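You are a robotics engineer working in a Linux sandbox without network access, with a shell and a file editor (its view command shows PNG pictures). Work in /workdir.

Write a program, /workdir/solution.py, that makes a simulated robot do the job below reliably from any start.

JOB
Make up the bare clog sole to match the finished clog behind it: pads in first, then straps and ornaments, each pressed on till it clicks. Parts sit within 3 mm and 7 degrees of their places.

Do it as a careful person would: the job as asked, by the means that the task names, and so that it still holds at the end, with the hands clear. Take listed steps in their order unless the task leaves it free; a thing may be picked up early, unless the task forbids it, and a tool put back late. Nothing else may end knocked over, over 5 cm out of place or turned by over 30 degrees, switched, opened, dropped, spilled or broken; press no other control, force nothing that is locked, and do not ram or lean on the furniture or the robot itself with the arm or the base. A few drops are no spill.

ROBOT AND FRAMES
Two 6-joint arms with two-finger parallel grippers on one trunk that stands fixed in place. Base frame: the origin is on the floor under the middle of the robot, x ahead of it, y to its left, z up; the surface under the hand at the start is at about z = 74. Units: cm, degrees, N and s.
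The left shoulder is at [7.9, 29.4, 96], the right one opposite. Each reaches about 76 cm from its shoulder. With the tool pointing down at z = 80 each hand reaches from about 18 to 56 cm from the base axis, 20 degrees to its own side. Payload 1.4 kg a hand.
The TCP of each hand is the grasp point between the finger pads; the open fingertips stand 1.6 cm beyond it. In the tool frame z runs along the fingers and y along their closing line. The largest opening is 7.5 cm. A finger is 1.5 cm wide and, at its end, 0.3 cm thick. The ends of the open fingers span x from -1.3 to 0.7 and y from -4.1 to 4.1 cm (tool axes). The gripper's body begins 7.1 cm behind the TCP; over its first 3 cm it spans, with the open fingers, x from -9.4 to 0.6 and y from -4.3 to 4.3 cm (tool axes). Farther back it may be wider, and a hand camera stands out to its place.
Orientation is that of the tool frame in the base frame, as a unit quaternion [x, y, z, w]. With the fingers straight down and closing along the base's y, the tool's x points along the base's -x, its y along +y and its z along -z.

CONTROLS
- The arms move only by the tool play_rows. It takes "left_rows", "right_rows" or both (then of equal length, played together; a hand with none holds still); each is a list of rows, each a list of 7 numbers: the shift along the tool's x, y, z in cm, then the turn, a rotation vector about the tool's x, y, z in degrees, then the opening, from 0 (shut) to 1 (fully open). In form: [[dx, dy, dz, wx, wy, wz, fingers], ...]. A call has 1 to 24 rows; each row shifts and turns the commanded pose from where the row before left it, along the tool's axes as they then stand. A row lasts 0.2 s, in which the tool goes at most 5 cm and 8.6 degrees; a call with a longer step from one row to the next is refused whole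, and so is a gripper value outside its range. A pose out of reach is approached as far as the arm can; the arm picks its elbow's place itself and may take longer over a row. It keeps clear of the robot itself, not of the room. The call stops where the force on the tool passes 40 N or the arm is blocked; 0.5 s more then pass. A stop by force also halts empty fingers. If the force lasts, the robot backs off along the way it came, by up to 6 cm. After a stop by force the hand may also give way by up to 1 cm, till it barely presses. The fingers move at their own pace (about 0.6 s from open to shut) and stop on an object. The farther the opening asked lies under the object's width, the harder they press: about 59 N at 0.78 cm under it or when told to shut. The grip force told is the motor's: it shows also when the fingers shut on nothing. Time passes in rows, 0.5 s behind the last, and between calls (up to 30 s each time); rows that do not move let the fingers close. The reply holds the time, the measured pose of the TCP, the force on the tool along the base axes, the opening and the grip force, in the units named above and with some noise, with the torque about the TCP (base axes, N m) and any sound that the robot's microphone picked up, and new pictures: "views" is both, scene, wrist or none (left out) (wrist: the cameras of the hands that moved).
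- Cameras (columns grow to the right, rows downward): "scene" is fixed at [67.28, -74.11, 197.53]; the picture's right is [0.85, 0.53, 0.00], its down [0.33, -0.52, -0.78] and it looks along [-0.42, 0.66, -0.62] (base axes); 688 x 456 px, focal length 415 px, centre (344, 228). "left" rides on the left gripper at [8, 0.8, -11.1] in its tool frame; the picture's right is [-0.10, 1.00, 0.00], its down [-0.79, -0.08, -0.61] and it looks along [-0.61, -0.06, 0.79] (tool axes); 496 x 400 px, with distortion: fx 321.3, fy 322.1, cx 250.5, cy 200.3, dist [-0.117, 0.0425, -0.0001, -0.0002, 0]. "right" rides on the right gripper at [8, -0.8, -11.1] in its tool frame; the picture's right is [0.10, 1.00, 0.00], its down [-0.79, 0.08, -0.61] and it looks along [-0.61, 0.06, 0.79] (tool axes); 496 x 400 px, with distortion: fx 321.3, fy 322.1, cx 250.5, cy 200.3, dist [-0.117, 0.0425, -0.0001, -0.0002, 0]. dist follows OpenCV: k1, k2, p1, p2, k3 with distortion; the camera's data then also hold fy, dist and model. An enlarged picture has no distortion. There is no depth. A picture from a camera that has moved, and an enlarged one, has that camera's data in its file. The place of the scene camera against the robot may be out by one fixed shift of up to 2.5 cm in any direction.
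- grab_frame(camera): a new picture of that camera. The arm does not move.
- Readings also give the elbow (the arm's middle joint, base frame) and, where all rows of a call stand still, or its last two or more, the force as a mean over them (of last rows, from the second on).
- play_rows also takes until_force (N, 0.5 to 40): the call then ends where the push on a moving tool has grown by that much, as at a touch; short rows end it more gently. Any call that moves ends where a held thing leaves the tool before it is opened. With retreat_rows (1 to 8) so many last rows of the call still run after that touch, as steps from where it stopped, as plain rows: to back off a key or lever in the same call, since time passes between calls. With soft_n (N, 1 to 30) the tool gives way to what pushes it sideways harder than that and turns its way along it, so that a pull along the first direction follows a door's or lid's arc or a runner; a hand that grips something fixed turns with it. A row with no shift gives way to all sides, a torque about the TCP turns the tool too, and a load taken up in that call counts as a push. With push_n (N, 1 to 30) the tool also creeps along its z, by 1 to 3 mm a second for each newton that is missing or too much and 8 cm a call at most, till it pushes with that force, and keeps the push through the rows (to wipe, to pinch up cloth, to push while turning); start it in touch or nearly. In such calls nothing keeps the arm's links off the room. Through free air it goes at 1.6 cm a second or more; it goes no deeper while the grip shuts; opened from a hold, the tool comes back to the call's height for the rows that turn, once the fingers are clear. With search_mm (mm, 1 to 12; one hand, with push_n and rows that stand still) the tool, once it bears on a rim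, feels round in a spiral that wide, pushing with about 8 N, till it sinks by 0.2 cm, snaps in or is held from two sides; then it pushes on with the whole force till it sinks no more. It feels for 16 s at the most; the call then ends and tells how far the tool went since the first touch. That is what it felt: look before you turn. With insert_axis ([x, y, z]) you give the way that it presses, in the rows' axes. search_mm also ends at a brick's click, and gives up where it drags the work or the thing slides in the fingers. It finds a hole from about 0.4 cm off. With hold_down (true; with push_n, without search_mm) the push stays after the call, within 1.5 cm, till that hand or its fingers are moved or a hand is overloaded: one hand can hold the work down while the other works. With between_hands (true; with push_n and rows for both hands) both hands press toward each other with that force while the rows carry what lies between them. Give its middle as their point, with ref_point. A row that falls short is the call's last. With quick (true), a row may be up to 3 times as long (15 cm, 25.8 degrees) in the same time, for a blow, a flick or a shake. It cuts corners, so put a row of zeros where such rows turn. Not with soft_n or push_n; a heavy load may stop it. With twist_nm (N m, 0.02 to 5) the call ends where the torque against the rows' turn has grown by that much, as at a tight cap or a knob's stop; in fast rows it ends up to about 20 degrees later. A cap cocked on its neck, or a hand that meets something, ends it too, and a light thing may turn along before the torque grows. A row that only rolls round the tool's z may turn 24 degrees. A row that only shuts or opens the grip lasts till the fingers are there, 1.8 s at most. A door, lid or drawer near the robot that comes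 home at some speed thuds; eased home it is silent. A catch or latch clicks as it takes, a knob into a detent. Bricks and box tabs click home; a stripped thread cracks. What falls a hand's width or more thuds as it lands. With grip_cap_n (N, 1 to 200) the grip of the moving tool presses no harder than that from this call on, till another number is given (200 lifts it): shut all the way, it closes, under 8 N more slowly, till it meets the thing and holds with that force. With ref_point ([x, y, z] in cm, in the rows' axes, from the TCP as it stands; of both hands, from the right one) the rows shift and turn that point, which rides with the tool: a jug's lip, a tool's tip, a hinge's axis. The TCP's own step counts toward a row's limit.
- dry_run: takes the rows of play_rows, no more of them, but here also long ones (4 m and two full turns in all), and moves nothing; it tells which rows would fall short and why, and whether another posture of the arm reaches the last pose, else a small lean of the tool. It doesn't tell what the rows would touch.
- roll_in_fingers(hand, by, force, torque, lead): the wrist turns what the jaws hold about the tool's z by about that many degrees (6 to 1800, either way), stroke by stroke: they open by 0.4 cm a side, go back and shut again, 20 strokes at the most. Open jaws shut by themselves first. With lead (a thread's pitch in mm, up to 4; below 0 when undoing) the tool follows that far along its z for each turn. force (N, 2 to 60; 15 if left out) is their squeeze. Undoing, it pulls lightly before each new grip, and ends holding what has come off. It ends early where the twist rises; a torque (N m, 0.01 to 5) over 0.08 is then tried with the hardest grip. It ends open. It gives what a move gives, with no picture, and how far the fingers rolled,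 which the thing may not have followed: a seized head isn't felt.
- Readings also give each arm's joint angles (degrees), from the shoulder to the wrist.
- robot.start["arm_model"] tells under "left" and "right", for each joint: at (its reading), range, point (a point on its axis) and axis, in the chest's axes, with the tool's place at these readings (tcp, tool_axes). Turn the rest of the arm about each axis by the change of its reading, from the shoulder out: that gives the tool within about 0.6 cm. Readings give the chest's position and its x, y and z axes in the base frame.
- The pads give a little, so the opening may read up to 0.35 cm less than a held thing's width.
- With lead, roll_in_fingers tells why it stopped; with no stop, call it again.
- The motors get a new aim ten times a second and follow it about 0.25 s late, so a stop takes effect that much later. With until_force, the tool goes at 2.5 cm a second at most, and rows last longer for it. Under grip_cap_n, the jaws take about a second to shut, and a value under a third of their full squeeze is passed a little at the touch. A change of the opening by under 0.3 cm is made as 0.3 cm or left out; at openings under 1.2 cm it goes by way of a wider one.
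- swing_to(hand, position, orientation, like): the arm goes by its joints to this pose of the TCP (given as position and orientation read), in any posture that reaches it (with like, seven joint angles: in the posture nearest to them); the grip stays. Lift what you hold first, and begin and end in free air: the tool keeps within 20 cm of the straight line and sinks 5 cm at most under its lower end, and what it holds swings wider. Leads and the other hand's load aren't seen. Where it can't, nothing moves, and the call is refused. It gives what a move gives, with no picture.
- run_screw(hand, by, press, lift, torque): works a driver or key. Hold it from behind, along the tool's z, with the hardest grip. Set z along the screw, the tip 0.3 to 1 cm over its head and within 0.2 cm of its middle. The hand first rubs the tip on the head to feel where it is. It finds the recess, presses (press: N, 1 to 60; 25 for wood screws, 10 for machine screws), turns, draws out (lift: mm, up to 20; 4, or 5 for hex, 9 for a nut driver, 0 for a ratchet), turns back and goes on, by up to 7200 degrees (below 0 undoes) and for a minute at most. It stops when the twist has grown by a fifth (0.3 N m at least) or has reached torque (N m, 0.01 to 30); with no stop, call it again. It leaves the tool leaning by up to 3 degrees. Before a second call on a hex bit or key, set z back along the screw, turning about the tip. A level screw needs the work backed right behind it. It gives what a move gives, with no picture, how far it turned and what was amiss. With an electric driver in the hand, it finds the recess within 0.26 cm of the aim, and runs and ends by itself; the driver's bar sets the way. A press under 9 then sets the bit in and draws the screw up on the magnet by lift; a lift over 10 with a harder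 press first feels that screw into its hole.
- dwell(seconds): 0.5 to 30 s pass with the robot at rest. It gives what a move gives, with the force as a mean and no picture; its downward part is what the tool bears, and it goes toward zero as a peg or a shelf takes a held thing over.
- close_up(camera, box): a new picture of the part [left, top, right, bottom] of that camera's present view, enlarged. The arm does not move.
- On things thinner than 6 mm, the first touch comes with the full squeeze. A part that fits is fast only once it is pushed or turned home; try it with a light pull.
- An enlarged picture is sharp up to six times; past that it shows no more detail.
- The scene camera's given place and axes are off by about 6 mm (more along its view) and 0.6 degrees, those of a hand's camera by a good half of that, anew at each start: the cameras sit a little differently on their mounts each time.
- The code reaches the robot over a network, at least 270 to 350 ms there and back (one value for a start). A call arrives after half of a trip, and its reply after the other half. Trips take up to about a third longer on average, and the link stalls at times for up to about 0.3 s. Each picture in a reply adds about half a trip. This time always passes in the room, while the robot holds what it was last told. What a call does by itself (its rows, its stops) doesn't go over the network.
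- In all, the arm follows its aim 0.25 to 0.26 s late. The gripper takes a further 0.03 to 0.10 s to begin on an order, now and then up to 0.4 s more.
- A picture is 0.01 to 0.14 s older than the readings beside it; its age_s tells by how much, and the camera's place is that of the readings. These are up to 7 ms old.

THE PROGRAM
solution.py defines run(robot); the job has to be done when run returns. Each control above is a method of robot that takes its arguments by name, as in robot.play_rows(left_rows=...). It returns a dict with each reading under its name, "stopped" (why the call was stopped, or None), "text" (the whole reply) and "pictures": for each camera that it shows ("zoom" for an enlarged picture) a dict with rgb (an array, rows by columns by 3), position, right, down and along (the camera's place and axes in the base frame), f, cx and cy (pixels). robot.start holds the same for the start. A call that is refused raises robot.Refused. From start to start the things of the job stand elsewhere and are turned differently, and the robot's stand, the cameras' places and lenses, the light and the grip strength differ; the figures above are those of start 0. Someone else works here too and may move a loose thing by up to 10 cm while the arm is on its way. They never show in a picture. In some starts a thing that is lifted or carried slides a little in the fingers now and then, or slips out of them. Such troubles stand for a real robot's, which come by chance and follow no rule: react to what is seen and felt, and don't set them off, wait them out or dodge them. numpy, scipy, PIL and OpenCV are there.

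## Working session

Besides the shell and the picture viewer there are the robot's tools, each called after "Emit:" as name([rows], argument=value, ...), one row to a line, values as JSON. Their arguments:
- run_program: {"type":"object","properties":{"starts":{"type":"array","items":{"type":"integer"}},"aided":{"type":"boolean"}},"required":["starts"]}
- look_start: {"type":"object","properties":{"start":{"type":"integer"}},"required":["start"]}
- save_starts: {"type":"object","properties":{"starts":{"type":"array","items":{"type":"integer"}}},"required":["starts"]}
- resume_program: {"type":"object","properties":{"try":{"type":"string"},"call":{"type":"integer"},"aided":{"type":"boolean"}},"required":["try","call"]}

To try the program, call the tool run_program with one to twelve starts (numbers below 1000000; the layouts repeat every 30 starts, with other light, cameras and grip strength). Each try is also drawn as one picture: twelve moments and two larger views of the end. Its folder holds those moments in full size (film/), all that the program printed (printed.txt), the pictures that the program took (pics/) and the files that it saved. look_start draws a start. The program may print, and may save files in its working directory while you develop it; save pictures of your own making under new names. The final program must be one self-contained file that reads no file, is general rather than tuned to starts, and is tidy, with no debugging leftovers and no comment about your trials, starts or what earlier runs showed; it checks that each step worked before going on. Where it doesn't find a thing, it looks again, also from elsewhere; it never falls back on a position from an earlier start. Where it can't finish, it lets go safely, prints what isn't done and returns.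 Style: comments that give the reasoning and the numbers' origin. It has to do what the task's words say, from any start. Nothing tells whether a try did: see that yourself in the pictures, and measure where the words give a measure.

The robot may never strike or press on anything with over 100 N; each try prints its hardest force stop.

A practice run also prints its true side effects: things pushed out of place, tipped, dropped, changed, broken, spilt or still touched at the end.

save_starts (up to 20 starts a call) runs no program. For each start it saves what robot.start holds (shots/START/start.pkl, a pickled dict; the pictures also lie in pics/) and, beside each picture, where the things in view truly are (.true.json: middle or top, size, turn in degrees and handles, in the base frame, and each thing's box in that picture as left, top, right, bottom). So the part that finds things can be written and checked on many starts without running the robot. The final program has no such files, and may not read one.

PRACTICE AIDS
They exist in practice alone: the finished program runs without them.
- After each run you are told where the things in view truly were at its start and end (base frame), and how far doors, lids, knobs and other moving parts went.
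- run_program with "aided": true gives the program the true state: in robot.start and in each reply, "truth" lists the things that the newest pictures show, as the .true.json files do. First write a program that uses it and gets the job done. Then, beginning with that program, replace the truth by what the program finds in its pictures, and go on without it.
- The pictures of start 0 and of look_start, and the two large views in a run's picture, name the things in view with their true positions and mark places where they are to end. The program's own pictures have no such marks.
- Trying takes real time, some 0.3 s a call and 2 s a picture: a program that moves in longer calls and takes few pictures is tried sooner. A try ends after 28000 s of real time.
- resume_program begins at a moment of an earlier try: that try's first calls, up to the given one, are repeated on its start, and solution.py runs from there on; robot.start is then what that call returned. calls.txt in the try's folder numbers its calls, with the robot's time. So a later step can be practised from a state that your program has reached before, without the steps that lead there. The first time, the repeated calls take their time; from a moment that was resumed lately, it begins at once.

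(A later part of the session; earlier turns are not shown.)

```bash
cd /workdir && cat src/a_base.py src/b_vision.py
```

```text
"""Make up a clog: two pads, three straps, three ornaments, each pressed home on the bare sole.

The fits have 0.5 mm of play while the arms are off by a centimetre, so nothing is placed by
dead reckoning. Every part and the sole have a small 3-D model that is fitted to the hand camera's
pictures; part and seat are measured in the same picture and the difference is steered to zero.
Units are cm, degrees and newtons. A pose is a 4 x 4 matrix.
"""
import cv2
import numpy as np
from scipy.optimize import least_squares
from scipy.spatial.transform import Rotation


class Setback(Exception):
    """A step didn't work out; the part is looked for afresh and tried again."""


# ----------------------------------------------------------------------------- geometry


def rot(vector):
    """Rotation matrix of a rotation vector in degrees."""
    return cv2.Rodrigues(np.radians(np.asarray(vector, float)))[0]


def rotvec(matrix):
    return Rotation.from_matrix(matrix[:3, :3]).as_rotvec(degrees=True)


def pose(matrix=None, place=(0, 0, 0)):
    out = np.eye(4)
    if matrix is not None:
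        out[:3, :3] = matrix[:3, :3]
    out[:3, 3] = place
    return out


def shift(x=0.0, y=0.0, z=0.0):
    return pose(None, (x, y, z))


def turn(x=0.0, y=0.0, z=0.0):
    return pose(rot((x, y, z)))


def step(six):
    """Pose from a shift and a rotation vector, the order of a row of play_rows."""
    return pose(rot(six[3:]), six[:3])


def unstep(matrix):
    return np.r_[matrix[:3, 3], rotvec(matrix)]


def inv(matrix):
    return pose(matrix[:3, :3].T, -matrix[:3, :3].T @ matrix[:3, 3])


def difference(goal, now):
    """Shift and turn, in the base axes, that take one pose to another."""
    return np.r_[goal[:3, 3] - now[:3, 3], rotvec(goal[:3, :3] @ now[:3, :3].T)]


def apply(matrix, points):
    return np.asarray(points, float) @ matrix[:3, :3].T + matrix[:3, 3]


def unit(vectors):
    return vectors / (np.linalg.norm(vectors, axis=-1, keepdims=True) + 1e-12)


def heading(matrix, axis=0):
    """Direction of one of a pose's axes, seen from above."""
    return np.degrees(np.arctan2(matrix[1, axis], matrix[0, axis]))


def lean(matrix):
    """Angle between a pose's z and the vertical."""
    return np.degrees(np.arccos(np.clip(matrix[2, 2], -1, 1)))


def level(matrix):
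    """The pose with the axis that is nearest to the vertical made vertical."""
    up = matrix[:3, np.abs(matrix[2, :3]).argmax()]
    return pose(rot(np.degrees(np.cross(up, (0, 0, np.sign(up[2]))))) @ matrix[:3, :3], matrix[:3, 3])


def slid_to_height(place, eye, z):
    """A thing seen from `eye`, moved along the line of sight to a height: the picture can hardly tell the two apart."""
    ray = place[:3, 3] - eye
    return shift(*ray * (z - place[2, 3]) / ray[2]) @ place


def wrap(angle, period=360.0):
    return (angle + period / 2) % period - period / 2


def nearest_rotation(matrix):
    u, _, v = np.linalg.svd(matrix)
    return u @ v


def along_line(points, gap):
    """Points about `gap` apart on a polyline, with its direction at each."""
    points = np.asarray(points, float)
    pieces = np.diff(points, axis=0)
    ends = np.r_[0, np.cumsum(np.linalg.norm(pieces, axis=1))]
    count = max(1, round(ends[-1] / gap))
    at = (np.arange(count) + 0.5) * ends[-1] / count
    i = np.searchsorted(ends, at) - 1
    return points[i] + pieces[i] * ((at - ends[i]) / np.diff(ends)[i])[:, None], unit(pieces[i])


def ellipse(a, b, count=48):
    angle = np.linspace(0, 2 * np.pi, count, endpoint=False)
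    return np.c_[a * np.cos(angle), b * np.sin(angle)]


# ----------------------------------------------------------------------------- pictures


class View:
    """One picture with its lens. Points are given in the camera's frame (right, down, along)."""

    def __init__(self, picture):
        self.rgb = cv2.GaussianBlur(picture["rgb"].astype(np.float32), (0, 0), 0.6)
        self.focal = np.array([picture["f"], picture.get("fy", picture["f"])])
        self.centre = np.array([picture["cx"], picture["cy"]])
        self.k1, self.k2 = picture["dist"][:2] if "dist" in picture else (0.0, 0.0)
        self.size = np.array(self.rgb.shape[1::-1])
        self.dots = None

    def project(self, points):
        flat = points[..., :2] / np.maximum(points[..., 2:], 1.0)
        r2 = np.minimum((flat ** 2).sum(-1, keepdims=True), 1.5)   # the lens model ends at the corners
        return self.centre + self.focal * flat * (1 + self.k1 * r2 + self.k2 * r2 ** 2)

    def rays(self, pixels):
        seen = flat = (np.asarray(pixels, float) - self.centre) / self.focal
        for _ in range(6):
            r2 = (flat ** 2).sum(-1, keepdims=True)
            flat = seen / (1 + self.k1 * r2 + self.k2 * r2 ** 2)
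        return np.concatenate([flat, np.ones_like(flat[..., :1])], -1)

    def holds(self, pixels, margin=4):
        return ((pixels > margin) & (pixels < self.size - 1 - margin)).all(-1)

    def blank(self):
        return np.zeros(self.rgb.shape[:2], np.uint8)

    def bright_dots(self):
        """Centres of the small pale specks in the picture: the straps' stitches."""
        if self.dots is None:
            pale = self.rgb.min(2)
            speck = cv2.morphologyEx(pale, cv2.MORPH_TOPHAT, np.ones((13, 13)))
            half = cv2.dilate(speck, np.ones((7, 7))) / 2
            _, labels, stats, _ = cv2.connectedComponentsWithStats(((speck > half) & (half > 8)).astype(np.uint8))
            weight = (speck - half + 1).ravel()
            sums = [np.bincount(labels.ravel(), weight * k)[1:]
                    for k in (*np.indices(pale.shape).reshape(2, -1)[::-1], 1)]
            sized = (stats[1:, 4] >= 3) & (stats[1:, 4] < 300)
            self.dots = (np.c_[sums[0], sums[1]] / sums[2][:, None])[sized]
        return self.dots


def sample(image, pixels):
    """Bilinear samples of an image at an array of pixels of any shape."""
    if pixels.size == 0:
        return np.zeros(pixels.shape[:-1] + image.shape[2:], image.dtype)
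    grid = pixels.astype(np.float32).reshape(-1, pixels.shape[-2], 2)
    out = cv2.remap(image, grid, None, cv2.INTER_LINEAR, borderMode=cv2.BORDER_REPLICATE)
    return out.reshape(pixels.shape[:-1] + image.shape[2:])


def likeness(colour, rgb):
    """How much pixels look like a material, 0 to 1.

    The tests use differences over the sum of the channels, which shade and exposure leave alone;
    each limit lies about midway between the material and the mat or wood that it is seen against.
    """
    r, g, b = np.moveaxis(rgb, -1, 0)
    total = r + g + b + 30
    warm, sunny = (r - g) / total, (g - b) / total
    if colour == "mat":
        margin = np.minimum(-warm - 0.035, sunny + 0.035)
    elif colour == "wood":
        margin = np.minimum(np.minimum(warm - 0.015, sunny - 0.02), (total - 230) / 1500)
    elif colour == "pad":
        margin = np.minimum(np.minimum(warm - sunny - 0.05, 0.16 + 2 * sunny - warm), (520 - total) / 1500)
    elif colour == "red":
        margin = warm - 2 * np.abs(sunny) - 0.12
    elif colour == "blue":
        margin = np.minimum(-sunny - 0.07, -warm - sunny - 0.13)
    elif colour == "yellow":
        margin = np.minimum(np.minimum(sunny - warm - 0.01, warm + 0.025), sunny - 0.035)
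    elif colour == "white":
        margin = np.minimum((np.minimum(r, b) - 105) / 900, 0.075 - np.abs(warm) - np.abs(sunny))
    elif colour == "bright":
        margin = np.minimum(warm + 0.04, (r - 60) / 900)
    else:       # the dark grey fingers
        margin = np.minimum(warm + 0.05, (330 - total) / 1500)
    return 1 / (1 + np.exp(np.clip(-50 * margin, -30, 30)))


def find_edges(view, pixels, normals, reach, colour, plain=False):
    """Where, along each outward normal, the material ends: offsets in pixels, and which were found.

    A plain edge is one where the material only has to get darker (a rim of the wooden sole).
    Colour picks the edge; its place is the peak of the plain gradient, which has no bias.
    """
    offsets = np.arange(-reach - 3, reach + 3.01, 0.5)
    line = pixels[:, None] + normals[:, None] * offsets[None, :, None]
    sideways = normals[:, None, ::-1] * (1, -1)
    strip = sum(sample(view.rgb, line + k * sideways) for k in (-1, 0, 1)) / 3
    alike, fall = likeness(colour, strip), strip[:, 4:-8] - strip[:, 8:-4]
    if plain:
        slope, trust = fall.sum(2) / 1.7, alike[:, :-12]
    else:
        slope, trust = np.linalg.norm(fall, axis=2), alike[:, :-12] * (1 - 0.6 * alike[:, 12:])
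    offsets, i = offsets[6:-6], np.arange(len(pixels))
    best = np.sqrt(np.maximum(slope, 0)) * trust * np.exp(-0.5 * (offsets / reach) ** 2)
    k = np.clip(best.argmax(1), 1, len(offsets) - 2)
    trusted = trust[i, k] > 0.25
    for _ in range(3):
        k = np.clip(k + np.sign(slope[i, k + 1] - slope[i, k - 1]).astype(int)
                    * (np.maximum(slope[i, k + 1], slope[i, k - 1]) > slope[i, k]), 1, len(offsets) - 2)
    before, peak, after = slope[i, k - 1], slope[i, k], slope[i, k + 1]
    fraction = np.clip(0.5 * (before - after) / np.minimum(before - 2 * peak + after, -1e-6), -1, 1)
    return offsets[k] + 0.5 * fraction, trusted & (peak > 6) & (peak >= before) & (peak >= after)


class Solid:
    """A closed surface through a stack of rings, for outlines and for what it hides."""

    def __init__(self, rings):
        rings = np.asarray(rings, float)
        caps = np.repeat(rings.mean(1, keepdims=True), rings.shape[1], 1)
        rings = np.concatenate([caps[:1], rings, caps[-1:]])
        self.points = rings.reshape(-1, 3)
        here = np.arange(len(self.points)).reshape(rings.shape[:2])
        beside = np.roll(here, -1, 1)
        self.faces = np.stack([here[:-1], beside[:-1], beside[1:], here[1:]], -1).reshape(-1, 4)
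        corners = self.points[self.faces]
        self.middles = corners.mean(1)
        normals = np.cross(corners[:, 2] - corners[:, 0], corners[:, 3] - corners[:, 1])
        self.normals = unit(normals) * np.sign((normals * self.middles).sum())
        face = here[:-1]
        # Each edge: its two points, then the two faces that meet in it.
        self.edges = np.concatenate([
            np.stack([here[1:-1], beside[1:-1], face[:-1], face[1:]], -1).reshape(-1, 4),
            np.stack([here[1:-2], here[2:-1], face[1:-1], np.roll(face, 1, 1)[1:-1]], -1).reshape(-1, 4)])

    @classmethod
    def prism(cls, outline, levels):
        """An outline drawn up through (height, scale) levels."""
        return cls([np.c_[outline * scale, np.full(len(outline), z)] for z, scale in levels])

    def facing(self, seen_at):
        return ((self.middles - inv(seen_at)[:3, 3]) * self.normals).sum(1) < 0

    def paint(self, view, seen_at, mask):
        pixels = np.round(view.project(apply(seen_at, self.points)) * 16).astype(np.int32)
        for corners in pixels[self.faces[self.facing(seen_at)]]:
            cv2.fillConvexPoly(mask, corners, 1, cv2.LINE_8, 4)
        return mask

    def outline(self, view, seen_at):
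        """Points on the outline every 5 pixels: on the solid, in the picture, and their outward normals."""
        facing = self.facing(seen_at)
        edges = self.edges[facing[self.edges[:, 2]] != facing[self.edges[:, 3]]]
        pixels = view.project(apply(seen_at, self.points))
        pieces = pixels[edges[:, 1]] - pixels[edges[:, 0]]
        ends = np.r_[0, np.cumsum(np.linalg.norm(pieces, axis=1))]
        at = np.arange(1, ends[-1], np.clip(ends[-1] / 60, 1, 5))
        i = np.searchsorted(ends, at) - 1
        share = ((at - ends[i]) / np.diff(ends)[i])[:, None]
        edges = edges[i]
        points = self.points[edges[:, 0]] * (1 - share) + self.points[edges[:, 1]] * share
        pixels = view.project(apply(seen_at, points))
        bulge = points + 0.01 * (self.normals[edges[:, 2]] + self.normals[edges[:, 3]])
        normals = unit(pieces[i])[:, ::-1] * (1, -1)
        normals *= np.sign(((view.project(apply(seen_at, bulge)) - pixels) * normals).sum(1))[:, None]
        return points, pixels, normals


class Cues:
    """What a picture says about a model: points on it, each seen so far off along a direction."""

    def __init__(self, view, hidden, reach):
        self.view, self.hidden, self.reach = view, hidden, reach
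        self.rows, self.wanted = [], 0
        self.seat = np.eye(4)    # while a seated part adds its cues to the sole's: its place there
        self.floor = -np.inf     # below this height a seated part is inside the sole

    def in_sight(self, points, pixels):
        return self.view.holds(pixels) & (sample(self.hidden, pixels) == 0) & (points[:, 2] > self.floor)

    def edges(self, points, pixels, normals, colour, plain=False, noise=1.0):
        keep = self.in_sight(points, pixels)
        if keep.any():
            points, pixels, normals = points[keep], pixels[keep], normals[keep]
            offsets, found = find_edges(self.view, pixels, normals, self.reach, colour, plain)
            self.add(points[found], (pixels + normals * offsets[:, None])[found], normals[found], noise)
            self.wanted += len(points)

    def outline(self, solid, seen_at, colour, noise=1.0):
        points, pixels, normals = solid.outline(self.view, seen_at)
        outer = sample(solid.paint(self.view, seen_at, self.view.blank()), pixels + 2.5 * normals) == 0
        self.edges(points[outer], pixels[outer], normals[outer], colour, noise=noise)

    def rim(self, points, outward, seen_at, colour, plain=True, noise=1.0):
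        """An edge of a level face; `outward` lies in the face and points away from its material."""
        pixels = self.view.project(apply(seen_at, points))
        ahead = self.view.project(apply(seen_at, points + 0.01 * np.cross(outward, (0, 0, 1)))) - pixels
        normals = unit(ahead)[:, ::-1] * (1, -1)
        beyond = self.view.project(apply(seen_at, points + 0.01 * outward)) - pixels
        self.edges(points, pixels, normals * np.sign((normals * beyond).sum(1))[:, None], colour, plain, noise)

    def dots(self, points, pixels):
        """Stitches: each takes the nearest speck, and fixes both image axes."""
        specks = self.view.bright_dots()
        keep = self.in_sight(points, pixels)
        if len(specks) and keep.any():
            gaps = np.linalg.norm(pixels[keep, None] - specks, axis=2)
            near = gaps.min(1) < self.reach
            for axis in np.eye(2):
                self.add(points[keep][near], specks[gaps.argmin(1)[near]], np.tile(axis, (near.sum(), 1)), 0.35)
            self.wanted += 2 * keep.sum()

    def add(self, points, pixels, normals, noise):
        self.rows.append(np.c_[apply(self.seat, points), pixels, normals, np.full(len(points), noise)])


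class Fit:
    """A model's pose in the camera's frame, refined on a picture from a guess.

    `spread` says how far the guess may be off, along and about `axes` (given in the camera's frame); it
    keeps whatever the picture can't tell near the guess. `score` is the share of the visible features
    that were found where the result puts them, and `count` their number.
    """

    def __init__(self, model, view, guess, axes, spread, reaches, hidden=None, start=None):
        self.pose = guess if start is None else start
        self.score, self.count = 0.0, 0
        hidden = view.blank() if hidden is None else hidden
        turned = np.kron(np.eye(2), guess[:3, :3].T @ axes[:3, :3]) / spread
        stiffness = turned @ turned.T
        for reach in reaches:
            cues = Cues(view, hidden, reach)
            model.look_for(cues, self.pose)
            rows = np.concatenate(cues.rows + [np.zeros((0, 8))])
            if len(rows) < 10:
                self.score, self.count = 0.0, 0
                return
            points, pixels, normals, noise = rows[:, :3], rows[:, 3:5], rows[:, 5:7], rows[:, 7]
            for _ in range(4):
                seen = apply(self.pose, points)
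                miss = ((view.project(seen) - pixels) * normals).sum(1)
                pull = normals * view.focal / seen[:, 2:]
                pull = np.c_[pull, -(pull * seen[:, :2]).sum(1) / seen[:, 2]] @ self.pose[:3, :3]
                slopes = np.c_[pull, np.radians(np.cross(points, pull))]
                # Cauchy weights drop false edges; a wide search makes all of them less certain.
                scale = max(0.6, reach / 4)
                weight = 1 / (1 + (miss / scale) ** 2) / (noise * scale * 2) ** 2
                drift = unstep(inv(guess) @ self.pose)
                change = np.linalg.solve(slopes.T * weight @ slopes + stiffness,
                                         slopes.T @ (weight * miss) + stiffness @ drift)
                self.pose = self.pose @ step(-change)
            self.count = int((np.abs(miss) < 1.3).sum())
            self.score = self.count / cues.wanted
```

```bash
cd /workdir && cat src/c_models.py src/d_arm.py
```

```text
# ----------------------------------------------------------------------------- the clog
# All sizes were measured by fitting these same models to close-ups taken from several sides.

BENCH_Z = 74.0
SOLE_HEIGHT, CLOG_HEIGHT = 3.4, 9.6
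RISER = (28.0, 12.5, 4.0)          # the block that the finished clog stands on
PLAY = 0.05                        # between a part and the wall of its slot or recess
# The sole's frame lies in its flat top, x towards the toe.
SOLE_OUTLINE = np.array([
    (12.68, 0.26), (12.58, 1.45), (12.27, 2.17), (11.71, 2.75), (10.44, 3.56), (9.06, 4.15), (7.7, 4.47),
    (4.93, 4.84), (3.64, 4.68), (1.89, 4.31), (-1.39, 3.42), (-3.0, 3.03), (-5.34, 3.04), (-6.94, 2.97),
    (-8.53, 2.83), (-10.45, 2.31), (-11.28, 1.94), (-12.01, 1.41), (-12.33, 0.79), (-12.43, -0.1),
    (-12.34, -0.99), (-11.96, -1.68), (-11.33, -2.16), (-9.78, -2.83), (-8.74, -3.16), (-7.46, -3.36),
    (-6.17, -3.49), (-2.97, -3.65), (-0.24, -4.23), (1.63, -4.57), (3.31, -4.81), (5.0, -4.9),
    (7.54, -4.34), (8.97, -3.91), (10.58, -3.1), (11.79, -2.21), (12.24, -1.68), (12.58, -0.97)])
LYING = shift(z=1.0) @ turn(y=90)  # a strap on its side, its crown towards x


def level_rim(outline, z, gap, hole=False):
    """Points along a closed anticlockwise outline, and at each the direction away from the material."""
    points, ahead = along_line(np.vstack([outline, outline[:1]]), gap)
    outward = ahead[:, ::-1] * ((-1, 1) if hole else (1, -1))
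    return np.c_[points, np.full(len(points), z)], np.c_[outward, np.zeros(len(points))]


def faces_camera(points, outward, seen_at):
    return (unit(inv(seen_at)[:3, 3] - points) * outward).sum(1)


class Part:
    """A loose part. Its frame lies in the middle of its underside, z up."""

    rests = (np.eye(4),)              # the ways in which it can lie on a level surface
    depth = 0.0                       # how far it goes in, from the first touch to its seat
    caught = 0.0                      # once it has sunk this far, it has found the hole

    def __init__(self, name, colour, solid, seat, symmetry):
        self.name, self.colour, self.solid = name, colour, solid
        self.face = solid             # what of it always shows its colour
        self.seat = seat              # its place in the sole's frame
        self.symmetry = symmetry      # a turn about z after which it looks the same
        self.height = solid.points[:, 2].max()
        self.boxes = [(solid.points.min(0), solid.points.max(0))]
        self.pose = None              # where it is known to be, in the base frame
        self.last = None              # where it was before it went missing
        self.seated = False

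    def lose(self, spot):
        self.pose, self.last, self.seated = None, spot[:2], False

    def paint(self, view, seen_at, mask):
        return self.solid.paint(view, seen_at, mask)

    def look_for(self, cues, seen_at):
        cues.floor = self.depth + 0.1 if self.seated else -np.inf
        cues.outline(self.solid, seen_at, self.colour)


class Pad(Part):
    """An oval 0.8 thick. In the finished clog it stands 0.2 to 0.3 proud of the sole."""

    depth, caught = 0.6, 0.24

    def __init__(self, name, length, width, x, y):
        self.edge = ellipse(length / 2, width / 2)
        self.length, self.width, self.rim = length, width, level_rim(self.edge, 0.8, 0.2)
        super().__init__(name, "pad", Solid.prism(self.edge, [(0, 1), (0.8, 1)]), shift(x, y, -self.depth), 180)

    def holes(self):
        return [self.edge + PLAY * unit(self.edge) + self.seat[:2, 3]]

    def look_for(self, cues, seen_at):
        """Besides the outline, the near edge of its top, which is lighter than its side."""
        super().look_for(cues, seen_at)
        points, outward = self.rim
        near = faces_camera(points, outward, seen_at) > 0.1
        cues.rim(points[near], outward[near], seen_at, "pad")


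class Strap(Part):
    """A rigid arch, 2 wide (x) and 0.4 thick: two straight legs under a slightly squared half ellipse."""

    rests = (np.eye(4), LYING)
    width, depth, caught = 2.0, 1.0, 0.5

    def __init__(self, colour, half_span, leg, rise, x, y):
        self.half_span, self.leg, self.rise = half_span, leg, rise
        middle, outward = self.arch(np.linspace(0, 180, 25))
        middle = np.vstack([(half_span, 0), (half_span, 0.17), middle, (-half_span, 0.17), (-half_span, 0)])
        outward = np.vstack([(1, 0), (1, 0), outward, (-1, 0), (-1, 0)])
        section = np.array([(1, .155), (.955, .2), (-.955, .2), (-1, .155),
                            (-1, -.155), (-.955, -.2), (.955, -.2), (1, -.155)])
        taper = np.r_[0.5, np.ones(len(middle) - 2), 0.5]      # the feet are chamfered
        rings = [np.c_[section[:, 0], m + k * section[:, 1:] * o] for m, o, k in zip(middle, outward, taper)]
        super().__init__(colour + " strap", colour, Solid(rings), shift(x, y, -self.depth), 180)
        # The brass stud for an ornament, and its washer.
        self.stud = Solid.prism(ellipse(0.3, 0.3, 12), [(self.height, 2), (self.height + 0.1, 1), (self.height + 0.55, 1)])
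        self.boxes[0][1][2] += 0.55
        # Two rows of 25 stitches, 0.75 to either side and evenly spread over the arch's angle.
        middle, outward = self.arch(np.linspace(5, 175, 25))
        self.stitches = np.vstack([np.c_[np.full(25, side), middle + 0.22 * outward] for side in (-0.752, 0.752)])
        self.stitch_normals = np.tile(np.c_[np.zeros(25), outward], (2, 1))

    def arch(self, angles):
        """Points (y, z) on the arch's middle line, and its outward normals."""
        cos, sin, power = np.cos(np.radians(angles)), np.maximum(np.sin(np.radians(angles)), 1e-9), 0.82
        return (np.c_[self.half_span * cos, self.leg + self.rise * sin ** power],
                unit(np.c_[self.rise * power * sin ** (power - 1) * cos, self.half_span * sin]))

    def holes(self):
        corners = np.array([(1, 1), (-1, 1), (-1, -1), (1, -1)]) * (1 + PLAY, 0.2 + PLAY)
        return [corners + self.seat[:2, 3] + (0, side * self.half_span) for side in (-1, 1)]

    def paint(self, view, seen_at, mask):
        return self.stud.paint(view, seen_at, super().paint(view, seen_at, mask))

    def look_for(self, cues, seen_at):
        others = cues.hidden
        cues.hidden = others | cv2.dilate(self.stud.paint(cues.view, seen_at, cues.view.blank()), np.ones((5, 5)))
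        super().look_for(cues, seen_at)
        seen = apply(seen_at, self.stitches)
        # Stitches count once the outline has settled, if they face the camera and show as separate specks.
        if cues.reach <= 4 and cues.view.focal[0] / seen_at[2, 3] > 22:
            facing = (unit(seen) * (self.stitch_normals @ seen_at[:3, :3].T)).sum(1) < -0.3
            cues.dots(self.stitches[facing], cues.view.project(seen[facing]))
        cues.hidden = others


class Ornament(Part):
    """A button 0.8 high with a low dome on top and a socket for a strap's stud below."""

    depth, caught = 0.5, 0.25

    def __init__(self, name, colour, edge, width, symmetry):
        self.width = width
        super().__init__(name, colour, Solid.prism(edge, [(0, 1), (0.8, 1)]), None, symmetry)
        self.rim, self.dome = level_rim(edge, 0.8, 0.1), level_rim(ellipse(0.485, 0.485), 0.8, 0.2, hole=True)
        self.face, self.strap = Solid.prism(edge, [(0.75, 1), (0.8, 1)]), None

    def look_for(self, cues, seen_at):
        """Only its flat top shows well: that is brighter than its sides and its dome."""
        points, outward = self.rim
        near = faces_camera(points, outward, seen_at) > 0
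        cues.rim(points[near], outward[near], seen_at, "bright")
        cues.rim(points[~near], outward[~near], seen_at, "bright", plain=False)
        cues.rim(*self.dome, seen_at, "bright", noise=2.0)


def make_parts():
    """The pads, the straps from the lowest to the highest, and the ornaments."""
    angle = np.linspace(0, 2 * np.pi, 72, endpoint=False)
    petals = ellipse(1, 1, 72) * (1.158 + 0.34 * np.abs(np.sin(3 * angle)))[:, None]
    pads = [Pad("long pad", 6.2, 4.0, 5.343, 0.087), Pad("round pad", 5.0, 4.2, -7.885, -0.212)]
    straps = [Strap("yellow", 2.983, 1.44, 2.25, 8.746, 0.16), Strap("red", 3.995, 1.5, 3.285, 4.944, 0.0),
              Strap("blue", 3.355, 1.58, 4.41, 1.144, -0.22)]
    ornaments = [Ornament("brass ornament", "yellow", ellipse(0.855, 0.855, 32), 1.7, 30) for _ in range(2)]
    return pads, straps, ornaments + [Ornament("flower ornament", "white", petals, 2.7, 60)]


class Sole:
    """A sole with whatever is already seated on it."""

    def __init__(self, parts):
        self.parts = parts
        self.pose = None
        self.solid = Solid.prism(SOLE_OUTLINE, [(-SOLE_HEIGHT, 1), (0, 1)])
        self.boxes = [(np.array([x0, -y, -SOLE_HEIGHT]), np.array([x1, y, 0]))
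                      for x0, x1, y in ((-12.5, -1.5, 3.7), (-1.5, 10, 4.9), (10, 12.7, 3.6))]
        self.outline = level_rim(SOLE_OUTLINE, 0, 0.4)
        self.rims = {part: [np.concatenate(k) for k in zip(*(level_rim(h, 0, 0.25, True) for h in part.holes()))]
                     for part in parts if not isinstance(part, Ornament)}

    def put(self, place):
        self.pose = place
        for part in self.parts:
            if part.seated:
                part.pose = place @ part.seat

    def paint(self, view, seen_at, mask):
        return self.solid.paint(view, seen_at, mask)

    def look_for(self, cues, seen_at):
        others, covered = cues.hidden, cues.view.blank()
        standing = [part for part in self.parts if part.seated and not isinstance(part, Pad)]
        # Ornaments hide straps, and a strap those that are farther from the camera.
        for part in sorted(standing, key=lambda part: (isinstance(part, Strap),
                                                       np.linalg.norm(apply(seen_at @ part.seat, (0, 0, 3))))):
            if isinstance(part, Strap):
                cues.seat = part.seat
                part.look_for(cues, seen_at @ part.seat)
                cues.seat, cues.floor = np.eye(4), -np.inf
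            cues.hidden = others | cv2.dilate(part.paint(cues.view, seen_at @ part.seat, covered), np.ones((7, 7)))
        cues.rim(*self.outline, seen_at, "wood", noise=1.5)
        for part, rim in self.rims.items():
            if not part.seated:
                cues.rim(*rim, seen_at, "wood")
        cues.hidden = others


# ----------------------------------------------------------------------------- the arms

FULL_OPENING = 7.5
TIP = 1.6                          # the fingertips stand this far beyond the TCP
JOINTS = [0, 1, 3, 4, 5, 6]        # the third of the seven listed joints never moves
# Measured by pressing on the bench and by slow sweeps to and fro: a joint's stiffness (N m per
# degree), its backlash behind the reading, and how far its command must lead before it moves.
STIFFNESS = np.radians([80, 80, 80, 10, 10, 10])
BACKLASH = np.array([0.14, 0.03, 0.01, 0.04, 0.09, 0.06])
DEAD_BAND = np.array([0.27, 0.68, 0.42, 0.38, 0.5, 0.4]) + BACKLASH
NIMBLE = np.array([0.3, 0.3, 0.35, 1, 1, 1])      # how freely each joint is used for small steps
CAMERA_AT = (8.7, 0, -12)          # the middle of the camera's case, in the tool's frame
TOUCH = 3.0                        # in free air, friction alone reads as up to 2 N of downward force
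UP = np.array([0, 0, 1.0])
DOWN = turn(y=180)                 # the tool pointing down, its camera towards the robot


class Fingers:
    """The two fingers, in the tool's frame."""

    # Height, front, back and thickness of a finger's sections, from its outline in the hand camera.
    SECTIONS = ((TIP, 0.6, -0.8, 0.24), (-1.23, 0.62, -2.66, 0.74), (-6.0, 0.63, -5.77, 2.7))

    def __init__(self, gap):
        inner = gap / 2 + 0.025
        self.solids = [Solid([[(front, side * inner, z), (front, side * (inner + thick), z),
                               (back, side * (inner + min(thick, 0.3)), z), (back, side * inner, z)]
                              for z, front, back, thick in self.SECTIONS]) for side in (-1, 1)]
        box = np.array([(1, 1), (-1, 1), (-1, -1), (1, -1)]) * (5.2, max(inner + 3.3, 4.8)) + (-4.3, 0)
        self.body = Solid.prism(box, [(-9, 1), (-5.5, 1)])
        # Balls (x, y, z, radius) that cover the fingers, the gripper's body and the camera on its stalk.
        balls = []
        for z in (1.3, 0.6, -0.3, -1.3, -2.8, -4.4, -6.0):
            back, thick = np.interp(-z, [-TIP, 1.23, 6], [-0.8, -3.0, -8.0]), np.interp(-z, [-TIP, 1.23, 6], [.5, .8, 2.7])
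            balls += [(x, side * (inner + thick / 2), z, thick / 2)
                      for side in (-1, 1) for x in np.linspace(back + thick / 2, 0.6 - thick / 2, 3)]
        balls += [(x, y, -8.6, 1.6) for x in (-7.8, -4.4, -1) for y in (-2.9, 0, 2.9)]
        balls += [(-4.4, 0, z, 4.0) for z in (-12, -16, -20)]
        self.balls = np.array(balls + [(*CAMERA_AT, 2.3), (5.5, 0, -13.5, 1.5), (2, 0, -14, 1.5)])

    def look_for(self, cues, seen_at):
        others = cues.hidden
        cues.hidden = cv2.dilate(self.body.paint(cues.view, seen_at, cues.view.blank()), np.ones((41, 41)))
        for solid in self.solids:
            cues.outline(solid, seen_at, "finger")
        cues.hidden = others

    def paint(self, view, seen_at, mask):
        for solid in self.solids + [self.body]:
            solid.paint(view, seen_at, mask)
        return mask


def told_camera(picture):
    return pose(nearest_rotation(np.transpose([picture[axis] for axis in ("right", "down", "along")])), picture["position"])


class Shot:
    """A hand camera's picture together with the state of the arm that took it."""

    def __init__(self, arm, picture):
        self.arm, self.view = arm, View(picture)
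        self.joints, self.fingers = arm.q, Fingers(max(arm.gap, 0.0))
        self.part, self.held = arm.part, arm.held

    @property
    def camera(self):
        return self.arm.chain(self.joints + self.arm.offsets)[0] @ self.arm.mount

    def hidden(self, others=(), margin=3):
        """Mask of what the hand covers, and of what other things (thing, pose in the base frame) cover."""
        mask, to_camera = self.fingers.paint(self.view, inv(self.arm.mount), self.view.blank()), inv(self.camera)
        if self.part:
            self.part.paint(self.view, inv(self.arm.mount) @ self.held, mask)
        for thing, place in others:
            if apply(to_camera, place[:3, 3])[2] > 6:
                thing.paint(self.view, to_camera @ place, mask)
        return cv2.dilate(mask, np.ones((2 * margin + 1,) * 2))


class Arm:
    """One arm. It is steered by its joint angles, since its errors (offsets, friction, give) lie there.

    `q` are the angles as read and `aim` as commanded. Poses are true ones: they include the joint
    offsets and the camera's mount that calibration finds.
    """

    def __init__(self, robot, side):
        self.robot, self.side = robot, side
        start = robot.start
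        model = start["arm_model"][side]
        chest = pose(np.transpose(start["chest axes"]), start["chest position"])
        self.zero, self.range = np.array(model["at"])[JOINTS], np.array(model["range"])[JOINTS]
        self.points = apply(chest, np.array(model["point"])[JOINTS])
        self.axes = unit(np.array(model["axis"])[JOINTS] @ chest[:3, :3].T)
        self.flange = chest @ pose(nearest_rotation(np.transpose(model["tool_axes"])), model["tcp"])
        self.offsets, self.bias = np.zeros(6), np.zeros(6)
        self.q = self.aim = self.zero
        self.opening = FULL_OPENING
        self.part, self.held = None, None       # what it holds, and that part's pose in the tool's frame
        self.grip_gap = 0.0                     # the fingers' gap when they had shut on it
        self.clicked = self.stopped = False
        self.read(start)
        self.aim = self.q
        self.given_mount = self.mount = inv(self.chain(self.q)[0]) @ told_camera(start["pictures"][side])

    def links(self, angles):
        """The tool's pose, and a point on each joint's axis with its direction."""
        matrix, place, points, axes = np.eye(3), np.zeros(3), [], []
        for point, axis, angle in zip(self.points, self.axes, angles - self.zero):
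            points.append(matrix @ point + place)
            axes.append(matrix @ axis)
            matrix = matrix @ rot(axis * angle)
            place = points[-1] - matrix @ point
        return pose(matrix, place) @ self.flange, points, axes

    def chain(self, angles):
        """The tool's pose, and its shift and turn (base axes) for a degree of each joint."""
        tool, points, axes = self.links(angles)
        return tool, np.c_[np.radians(np.cross(axes, tool[:3, 3] - points)), axes].T

    def allows(self, q, margin):
        """Whether the arm can take these angles with `margin` degrees to spare."""
        tool, points, _ = self.links(q)
        upper, camera = unit(points[2] - points[1]), apply(tool, CAMERA_AT) - points[1]
        # Near its full stretch the elbow can't steer the tool any more. Folded up, it brings the
        # camera to the upper arm, and the robot halts when their middles are 5 cm apart.
        return ((q > self.range[:, 0] + margin).all() and (q < self.range[:, 1] - margin).all()
                and q[2] > 16 + 2.5 * margin
                and np.linalg.norm(camera - upper * np.clip(camera @ upper, -6, 26)) > 6 + margin / 3)

    def tool(self, q=None):
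        return self.chain(self.offsets + (self.q if q is None else q))[0]

    def solve(self, goal, near=None, margin=4.0):
        """Readings at which the tool has this pose; None if that is within `margin` degrees of a joint's end."""
        if near is None:
            out = goal[:3, 3] - self.points[0]
            bearing = np.degrees(np.arctan2(out[1], out[0]))
            near = (bearing * self.axes[0, 2], 35, 80, 55, 90, wrap(heading(goal, 1) - 90 - bearing))
        angles, weights = near + self.offsets, np.array([1, 1, 1, 0.3, 0.3, 0.3])
        for _ in range(14):
            tool, rates = self.chain(angles)
            miss, rates = difference(goal, tool) * weights, rates * weights[:, None]
            if np.linalg.norm(miss) < 0.002:
                return angles - self.offsets if self.allows(angles - self.offsets, margin) else None
            change = np.linalg.solve(rates.T @ rates + 1e-5 * np.eye(6), rates.T @ miss)
            angles = angles + change * min(1, 25 / np.abs(change).max())
        return None

    def read(self, reply):
        """Take in a reply. Joint angles and the tool's pose are both rounded, so they are merged."""
        side = self.side
        q = np.array(reply[side + "_joint angles"])[JOINTS]
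        told = pose(Rotation.from_quat(reply[side + "_orientation"]).as_matrix(), reply[side + "_position"])
        tool, rates = self.chain(q)
        weights = 0.05 / np.array([0.012, 0.012, 0.012, 0.06, 0.06, 0.06])
        rates, miss = rates * weights[:, None], difference(told, tool) * weights
        q = q + np.linalg.solve(rates.T @ rates + np.eye(6), rates.T @ miss)
        self.q = np.clip(self.q, q - BACKLASH, q + BACKLASH)
        self.told, self.gap = told, reply[side + "_grip_width"]
        self.load = reply[side + "_wrist_force"][2]        # how hard the tool bears down
        self.listen(reply)

    def listen(self, reply):
        self.clicked |= any(sound in str(reply.get("heard")) for sound in ("snap", "click"))
        return reply

    def play(self, aims, opening=None):
        """Command these joint angles, a row each."""
        self.opening = self.opening if opening is None else float(np.clip(opening, 0, FULL_OPENING))
        aims = list(aims)
        while aims:
            rows, last = [], self.aim
            while aims and len(rows) < 24:
                share = 1.0
                while True:      # a row may go 5 cm and 8.6 degrees
                    aim = last + share * (aims[0] - last)
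                    row = unstep(inv(self.chain(last)[0]) @ self.chain(aim)[0])
                    if np.linalg.norm(row[:3]) < 4.8 and np.linalg.norm(row[3:]) < 8.4:
                        break
                    share *= 0.7
                if share == 1.0:
                    aims.pop(0)
                rows.append([*map(float, row), self.opening / FULL_OPENING])
                last = aim
            reply = self.robot.play_rows(**{self.side + "_rows": rows})
            self.aim = last
            self.read(reply)
            self.stopped = reply["stopped"] or "out of reach" in reply["text"]
            if self.stopped:     # the robot has then put its command where the tool is
                self.aim, self.bias, aims = self.q, np.zeros(6), []
            if self.part and self.gap < 0.5 * self.grip_gap:
                self.part.lose(self.tool()[:3, 3])
                self.part = None
                raise Setback("it slipped out of the fingers")

    def lead(self):
        """Where each command lies in its joint's dead band, from -1 to 1."""
        return np.clip((self.aim - self.q - self.bias) / DEAD_BAND, -1, 1)

    def follow(self, path, opening=None, learn=True):
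        """Go through these angles, each command leading by the joint's dead band."""
        start, lead, aims = self.q, self.lead(), []
        for before, q in zip([start] + path, path):
            lead = np.clip(lead + (q - before) / 0.06, -1, 1)
            aims.append(q + self.bias + lead * DEAD_BAND)
        self.play(aims, opening)
        if learn and not self.stopped:
            # A joint that has moved shows where the middle of its dead band lies in this posture.
            moved = (np.abs(self.q - start) > 0.2) & (np.abs(lead) == 1)
            self.bias = self.bias + 0.3 * moved * np.clip(path[-1] - self.q, -1.5, 1.5)

    def line(self, goal, pace):
        """Readings along the straight way to a pose, `pace` cm apart; None if a part of it is out of reach."""
        here, q, path = self.tool(), self.q, []
        way = unstep(inv(here) @ goal)
        count = int(np.ceil(max(np.linalg.norm(way[:3]) / pace, np.linalg.norm(way[3:]) / (3 * pace), 1)))
        for i in range(count):
            q = self.solve(here @ step(way * (i + 1) / count), q, margin=1.0)
            if q is None:
                return None
            path.append(q)
        return path

    def glide(self, goal, pace=1.0):
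        path = self.line(goal, pace)
        if path is None:
            raise Setback("a straight move is out of reach")
        self.follow(path)

    def nudge(self, goal, force=0.0):
        """A small step of the command towards a pose, and so much more force downwards.

        While it moves, the arm wavers by about a millimetre, which a stretched elbow turns into several.
        So the steps are short, and the nimble wrist does more of them than the sticky shoulder, at the
        price of a degree or so of lean. A joint that has to move also takes up a third of its dead band.
        """
        tool, rates = self.chain(self.q + self.offsets)
        miss, weights = difference(goal, tool), 1 / np.array([0.03, 0.03, 0.03, 0.3, 0.3, 0.15])
        for part, most in ((miss[:2], 0.15), (miss[2:3], 0.15), (miss[3:], 1.0)):
            part *= min(0.7, most / (np.linalg.norm(part) + 1e-9))
        weighted = rates * weights[:, None]
        change = np.linalg.solve(weighted.T @ weighted + np.diag(1 / NIMBLE ** 2), weighted.T @ (weights * miss))
        needed = np.abs(change) * np.linalg.norm(rates[:3], axis=0) > 0.03
        change += needed * (np.sign(change) - self.lead()) * DEAD_BAND / 3
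        self.play([self.aim + change + self.push_lead(tool[:3, 3], force * -UP)])

    def relax(self):
        """Bring the commands well inside the dead bands, so that nothing jumps when the fingers shut or open."""
        self.play([self.q + self.bias + 0.6 * self.lead() * DEAD_BAND] * 2)

    def settle_at(self, goal):
        """Come to rest within 1 mm of a pose's height and 2 mm of its place; tells whether it did."""
        relaxed = False
        for _ in range(40):
            miss = difference(goal, self.tool())
            there = abs(miss[2]) < 0.1 and np.linalg.norm(miss[:2]) < 0.2
            if there and relaxed or self.load > 3 * TOUCH:
                return there
            relaxed = there
            self.relax() if there else self.nudge(goal)
        return False

    def touch_down(self, farthest):
        """Go straight down till the tool bears on something; tells whether it did within so many cm."""
        start, fell = self.tool(), np.inf
        for _ in range(40):
            sunk = start[2, 3] - self.tool()[2, 3]
            if self.load > TOUCH and fell < 0.07 or self.clicked or sunk > farthest:
                break
            self.nudge(shift(z=-sunk - 0.3) @ start)
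            fell = start[2, 3] - self.tool()[2, 3] - sunk
        return self.load > TOUCH

    def tips(self):
        """The front and back corners of the fingers' ends, midway between the two."""
        return apply(self.tool(), [(x, 0, TIP) for x in Fingers.SECTIONS[0][1:3]])

    def press(self, point, hardest):
        """Bear down on a point, 3 N harder at a time, till it clicks; then ease off.

        The robot gives up once its command leads by 14 cm or 22 degrees, which a leaning tool at full
        stretch reaches at 20 N. So the last of the force is given a little along the fingers, which
        loads the wrist less; at a quarter of the downward force it doesn't slide the sole.
        """
        base, along = self.aim, self.tool()[:3, 2] * (1, 1, 0)
        leads = [self.push_lead(point, 0.7 * max(force - 10, 0) * along - force * UP) for force in range(3, hardest + 1, 3)]
        eased = base - leads[0] * 0.7
        for lead in leads:
            if self.clicked:
                break
            self.play([base + lead] * 2)
            if self.stopped:
                return
        self.play([self.aim + (eased - self.aim) * share for share in (0.4, 0.7, 1, 1)])

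    def push_lead(self, point, force):
        """How far the commands must lead for the tool to bear on a point with just this force."""
        tool, rates = self.chain(self.q + self.offsets)
        moment = np.cross(point - tool[:3, 3], force) / 100
        return (np.degrees(rates[:3]).T @ force / 100 + rates[3:].T @ moment) / STIFFNESS

    def set_fingers(self, opening):
        self.play([self.aim] * 4, opening)      # they take 0.6 s, and may start 0.4 s late

    def shoot(self):
        """A picture at rest: if the arm has crept on since its last reading, it is read again."""
        for again in (True, True, False):
            picture = self.listen(self.robot.grab_frame(camera=self.side))["pictures"][self.side]
            if not again or np.linalg.norm((told_camera(picture) @ inv(self.given_mount) - self.told)[:3, 3]) < 0.16:
                return Shot(self, picture)
            self.play([self.aim])

    def zoom(self, shot, point, width):
        """An enlarged picture, `width` cm across, around a point that `shot` shows."""
        seen = apply(inv(shot.camera), point)
        size = shot.view.size * np.clip(width * shot.view.focal[0] / seen[2] / shot.view.size[0], 0.2, 1)
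        corner = np.clip(shot.view.project(seen) - size / 2, 0, shot.view.size - size)
        box = [int(k) for k in (*corner, *(corner + size))]
        return Shot(self, self.listen(self.robot.close_up(camera=self.side, box=box))["pictures"]["zoom"])


def calibrate(arms, sightings, finger_fits):
    """Fit each arm's six joint offsets and its camera's mount; returns the sole's pose and the worst miss.

    Every sighting (shot, fit) shows the same level sole of known height. The spreads are those of the
    robot's description: offsets of some degrees, a camera some millimetres and half a degree off.
    """
    spread = np.r_[[2.0] * 6, [0.35] * 3, [0.4] * 3]
    noise = np.array([0.05, 0.05, 0.05, 0.17, 0.17, 0.12])
    first = sightings[-1][0].camera @ sightings[-1][1].pose

    def misses(x):
        for arm, values in zip(arms, x[3:].reshape(-1, 12) * spread):
            arm.offsets, arm.mount = values[:6], arm.given_mount @ step(values[6:])
        sole = shift(x[0], x[1], BENCH_Z + SOLE_HEIGHT) @ turn(z=x[2])
        out = [unstep(inv(sole) @ shot.camera @ fit.pose) / noise for shot, fit in sightings]
        # The fingers' outline ties the camera to the fingertips much better than it tells a turn.
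        out += [unstep(shift(z=-TIP) @ arm.mount @ fit.pose @ shift(z=TIP)) / (0.015, 0.015, 0.015, 0.5, 0.5, 0.3)
                for arm, fit in finger_fits]
        return np.concatenate(out + [x[3:]])

    result = least_squares(misses, np.r_[first[:2, 3], heading(first), np.zeros(12 * len(arms))],
                           loss="soft_l1", f_scale=2.0, max_nfev=25)
    left = misses(result.x)[:6 * len(sightings)].reshape(-1, 6) * noise
    x, y, yaw = result.x[:3]
    return shift(x, y, BENCH_Z + SOLE_HEIGHT) @ turn(z=yaw), np.linalg.norm(left[:, :3], axis=1).max()
```

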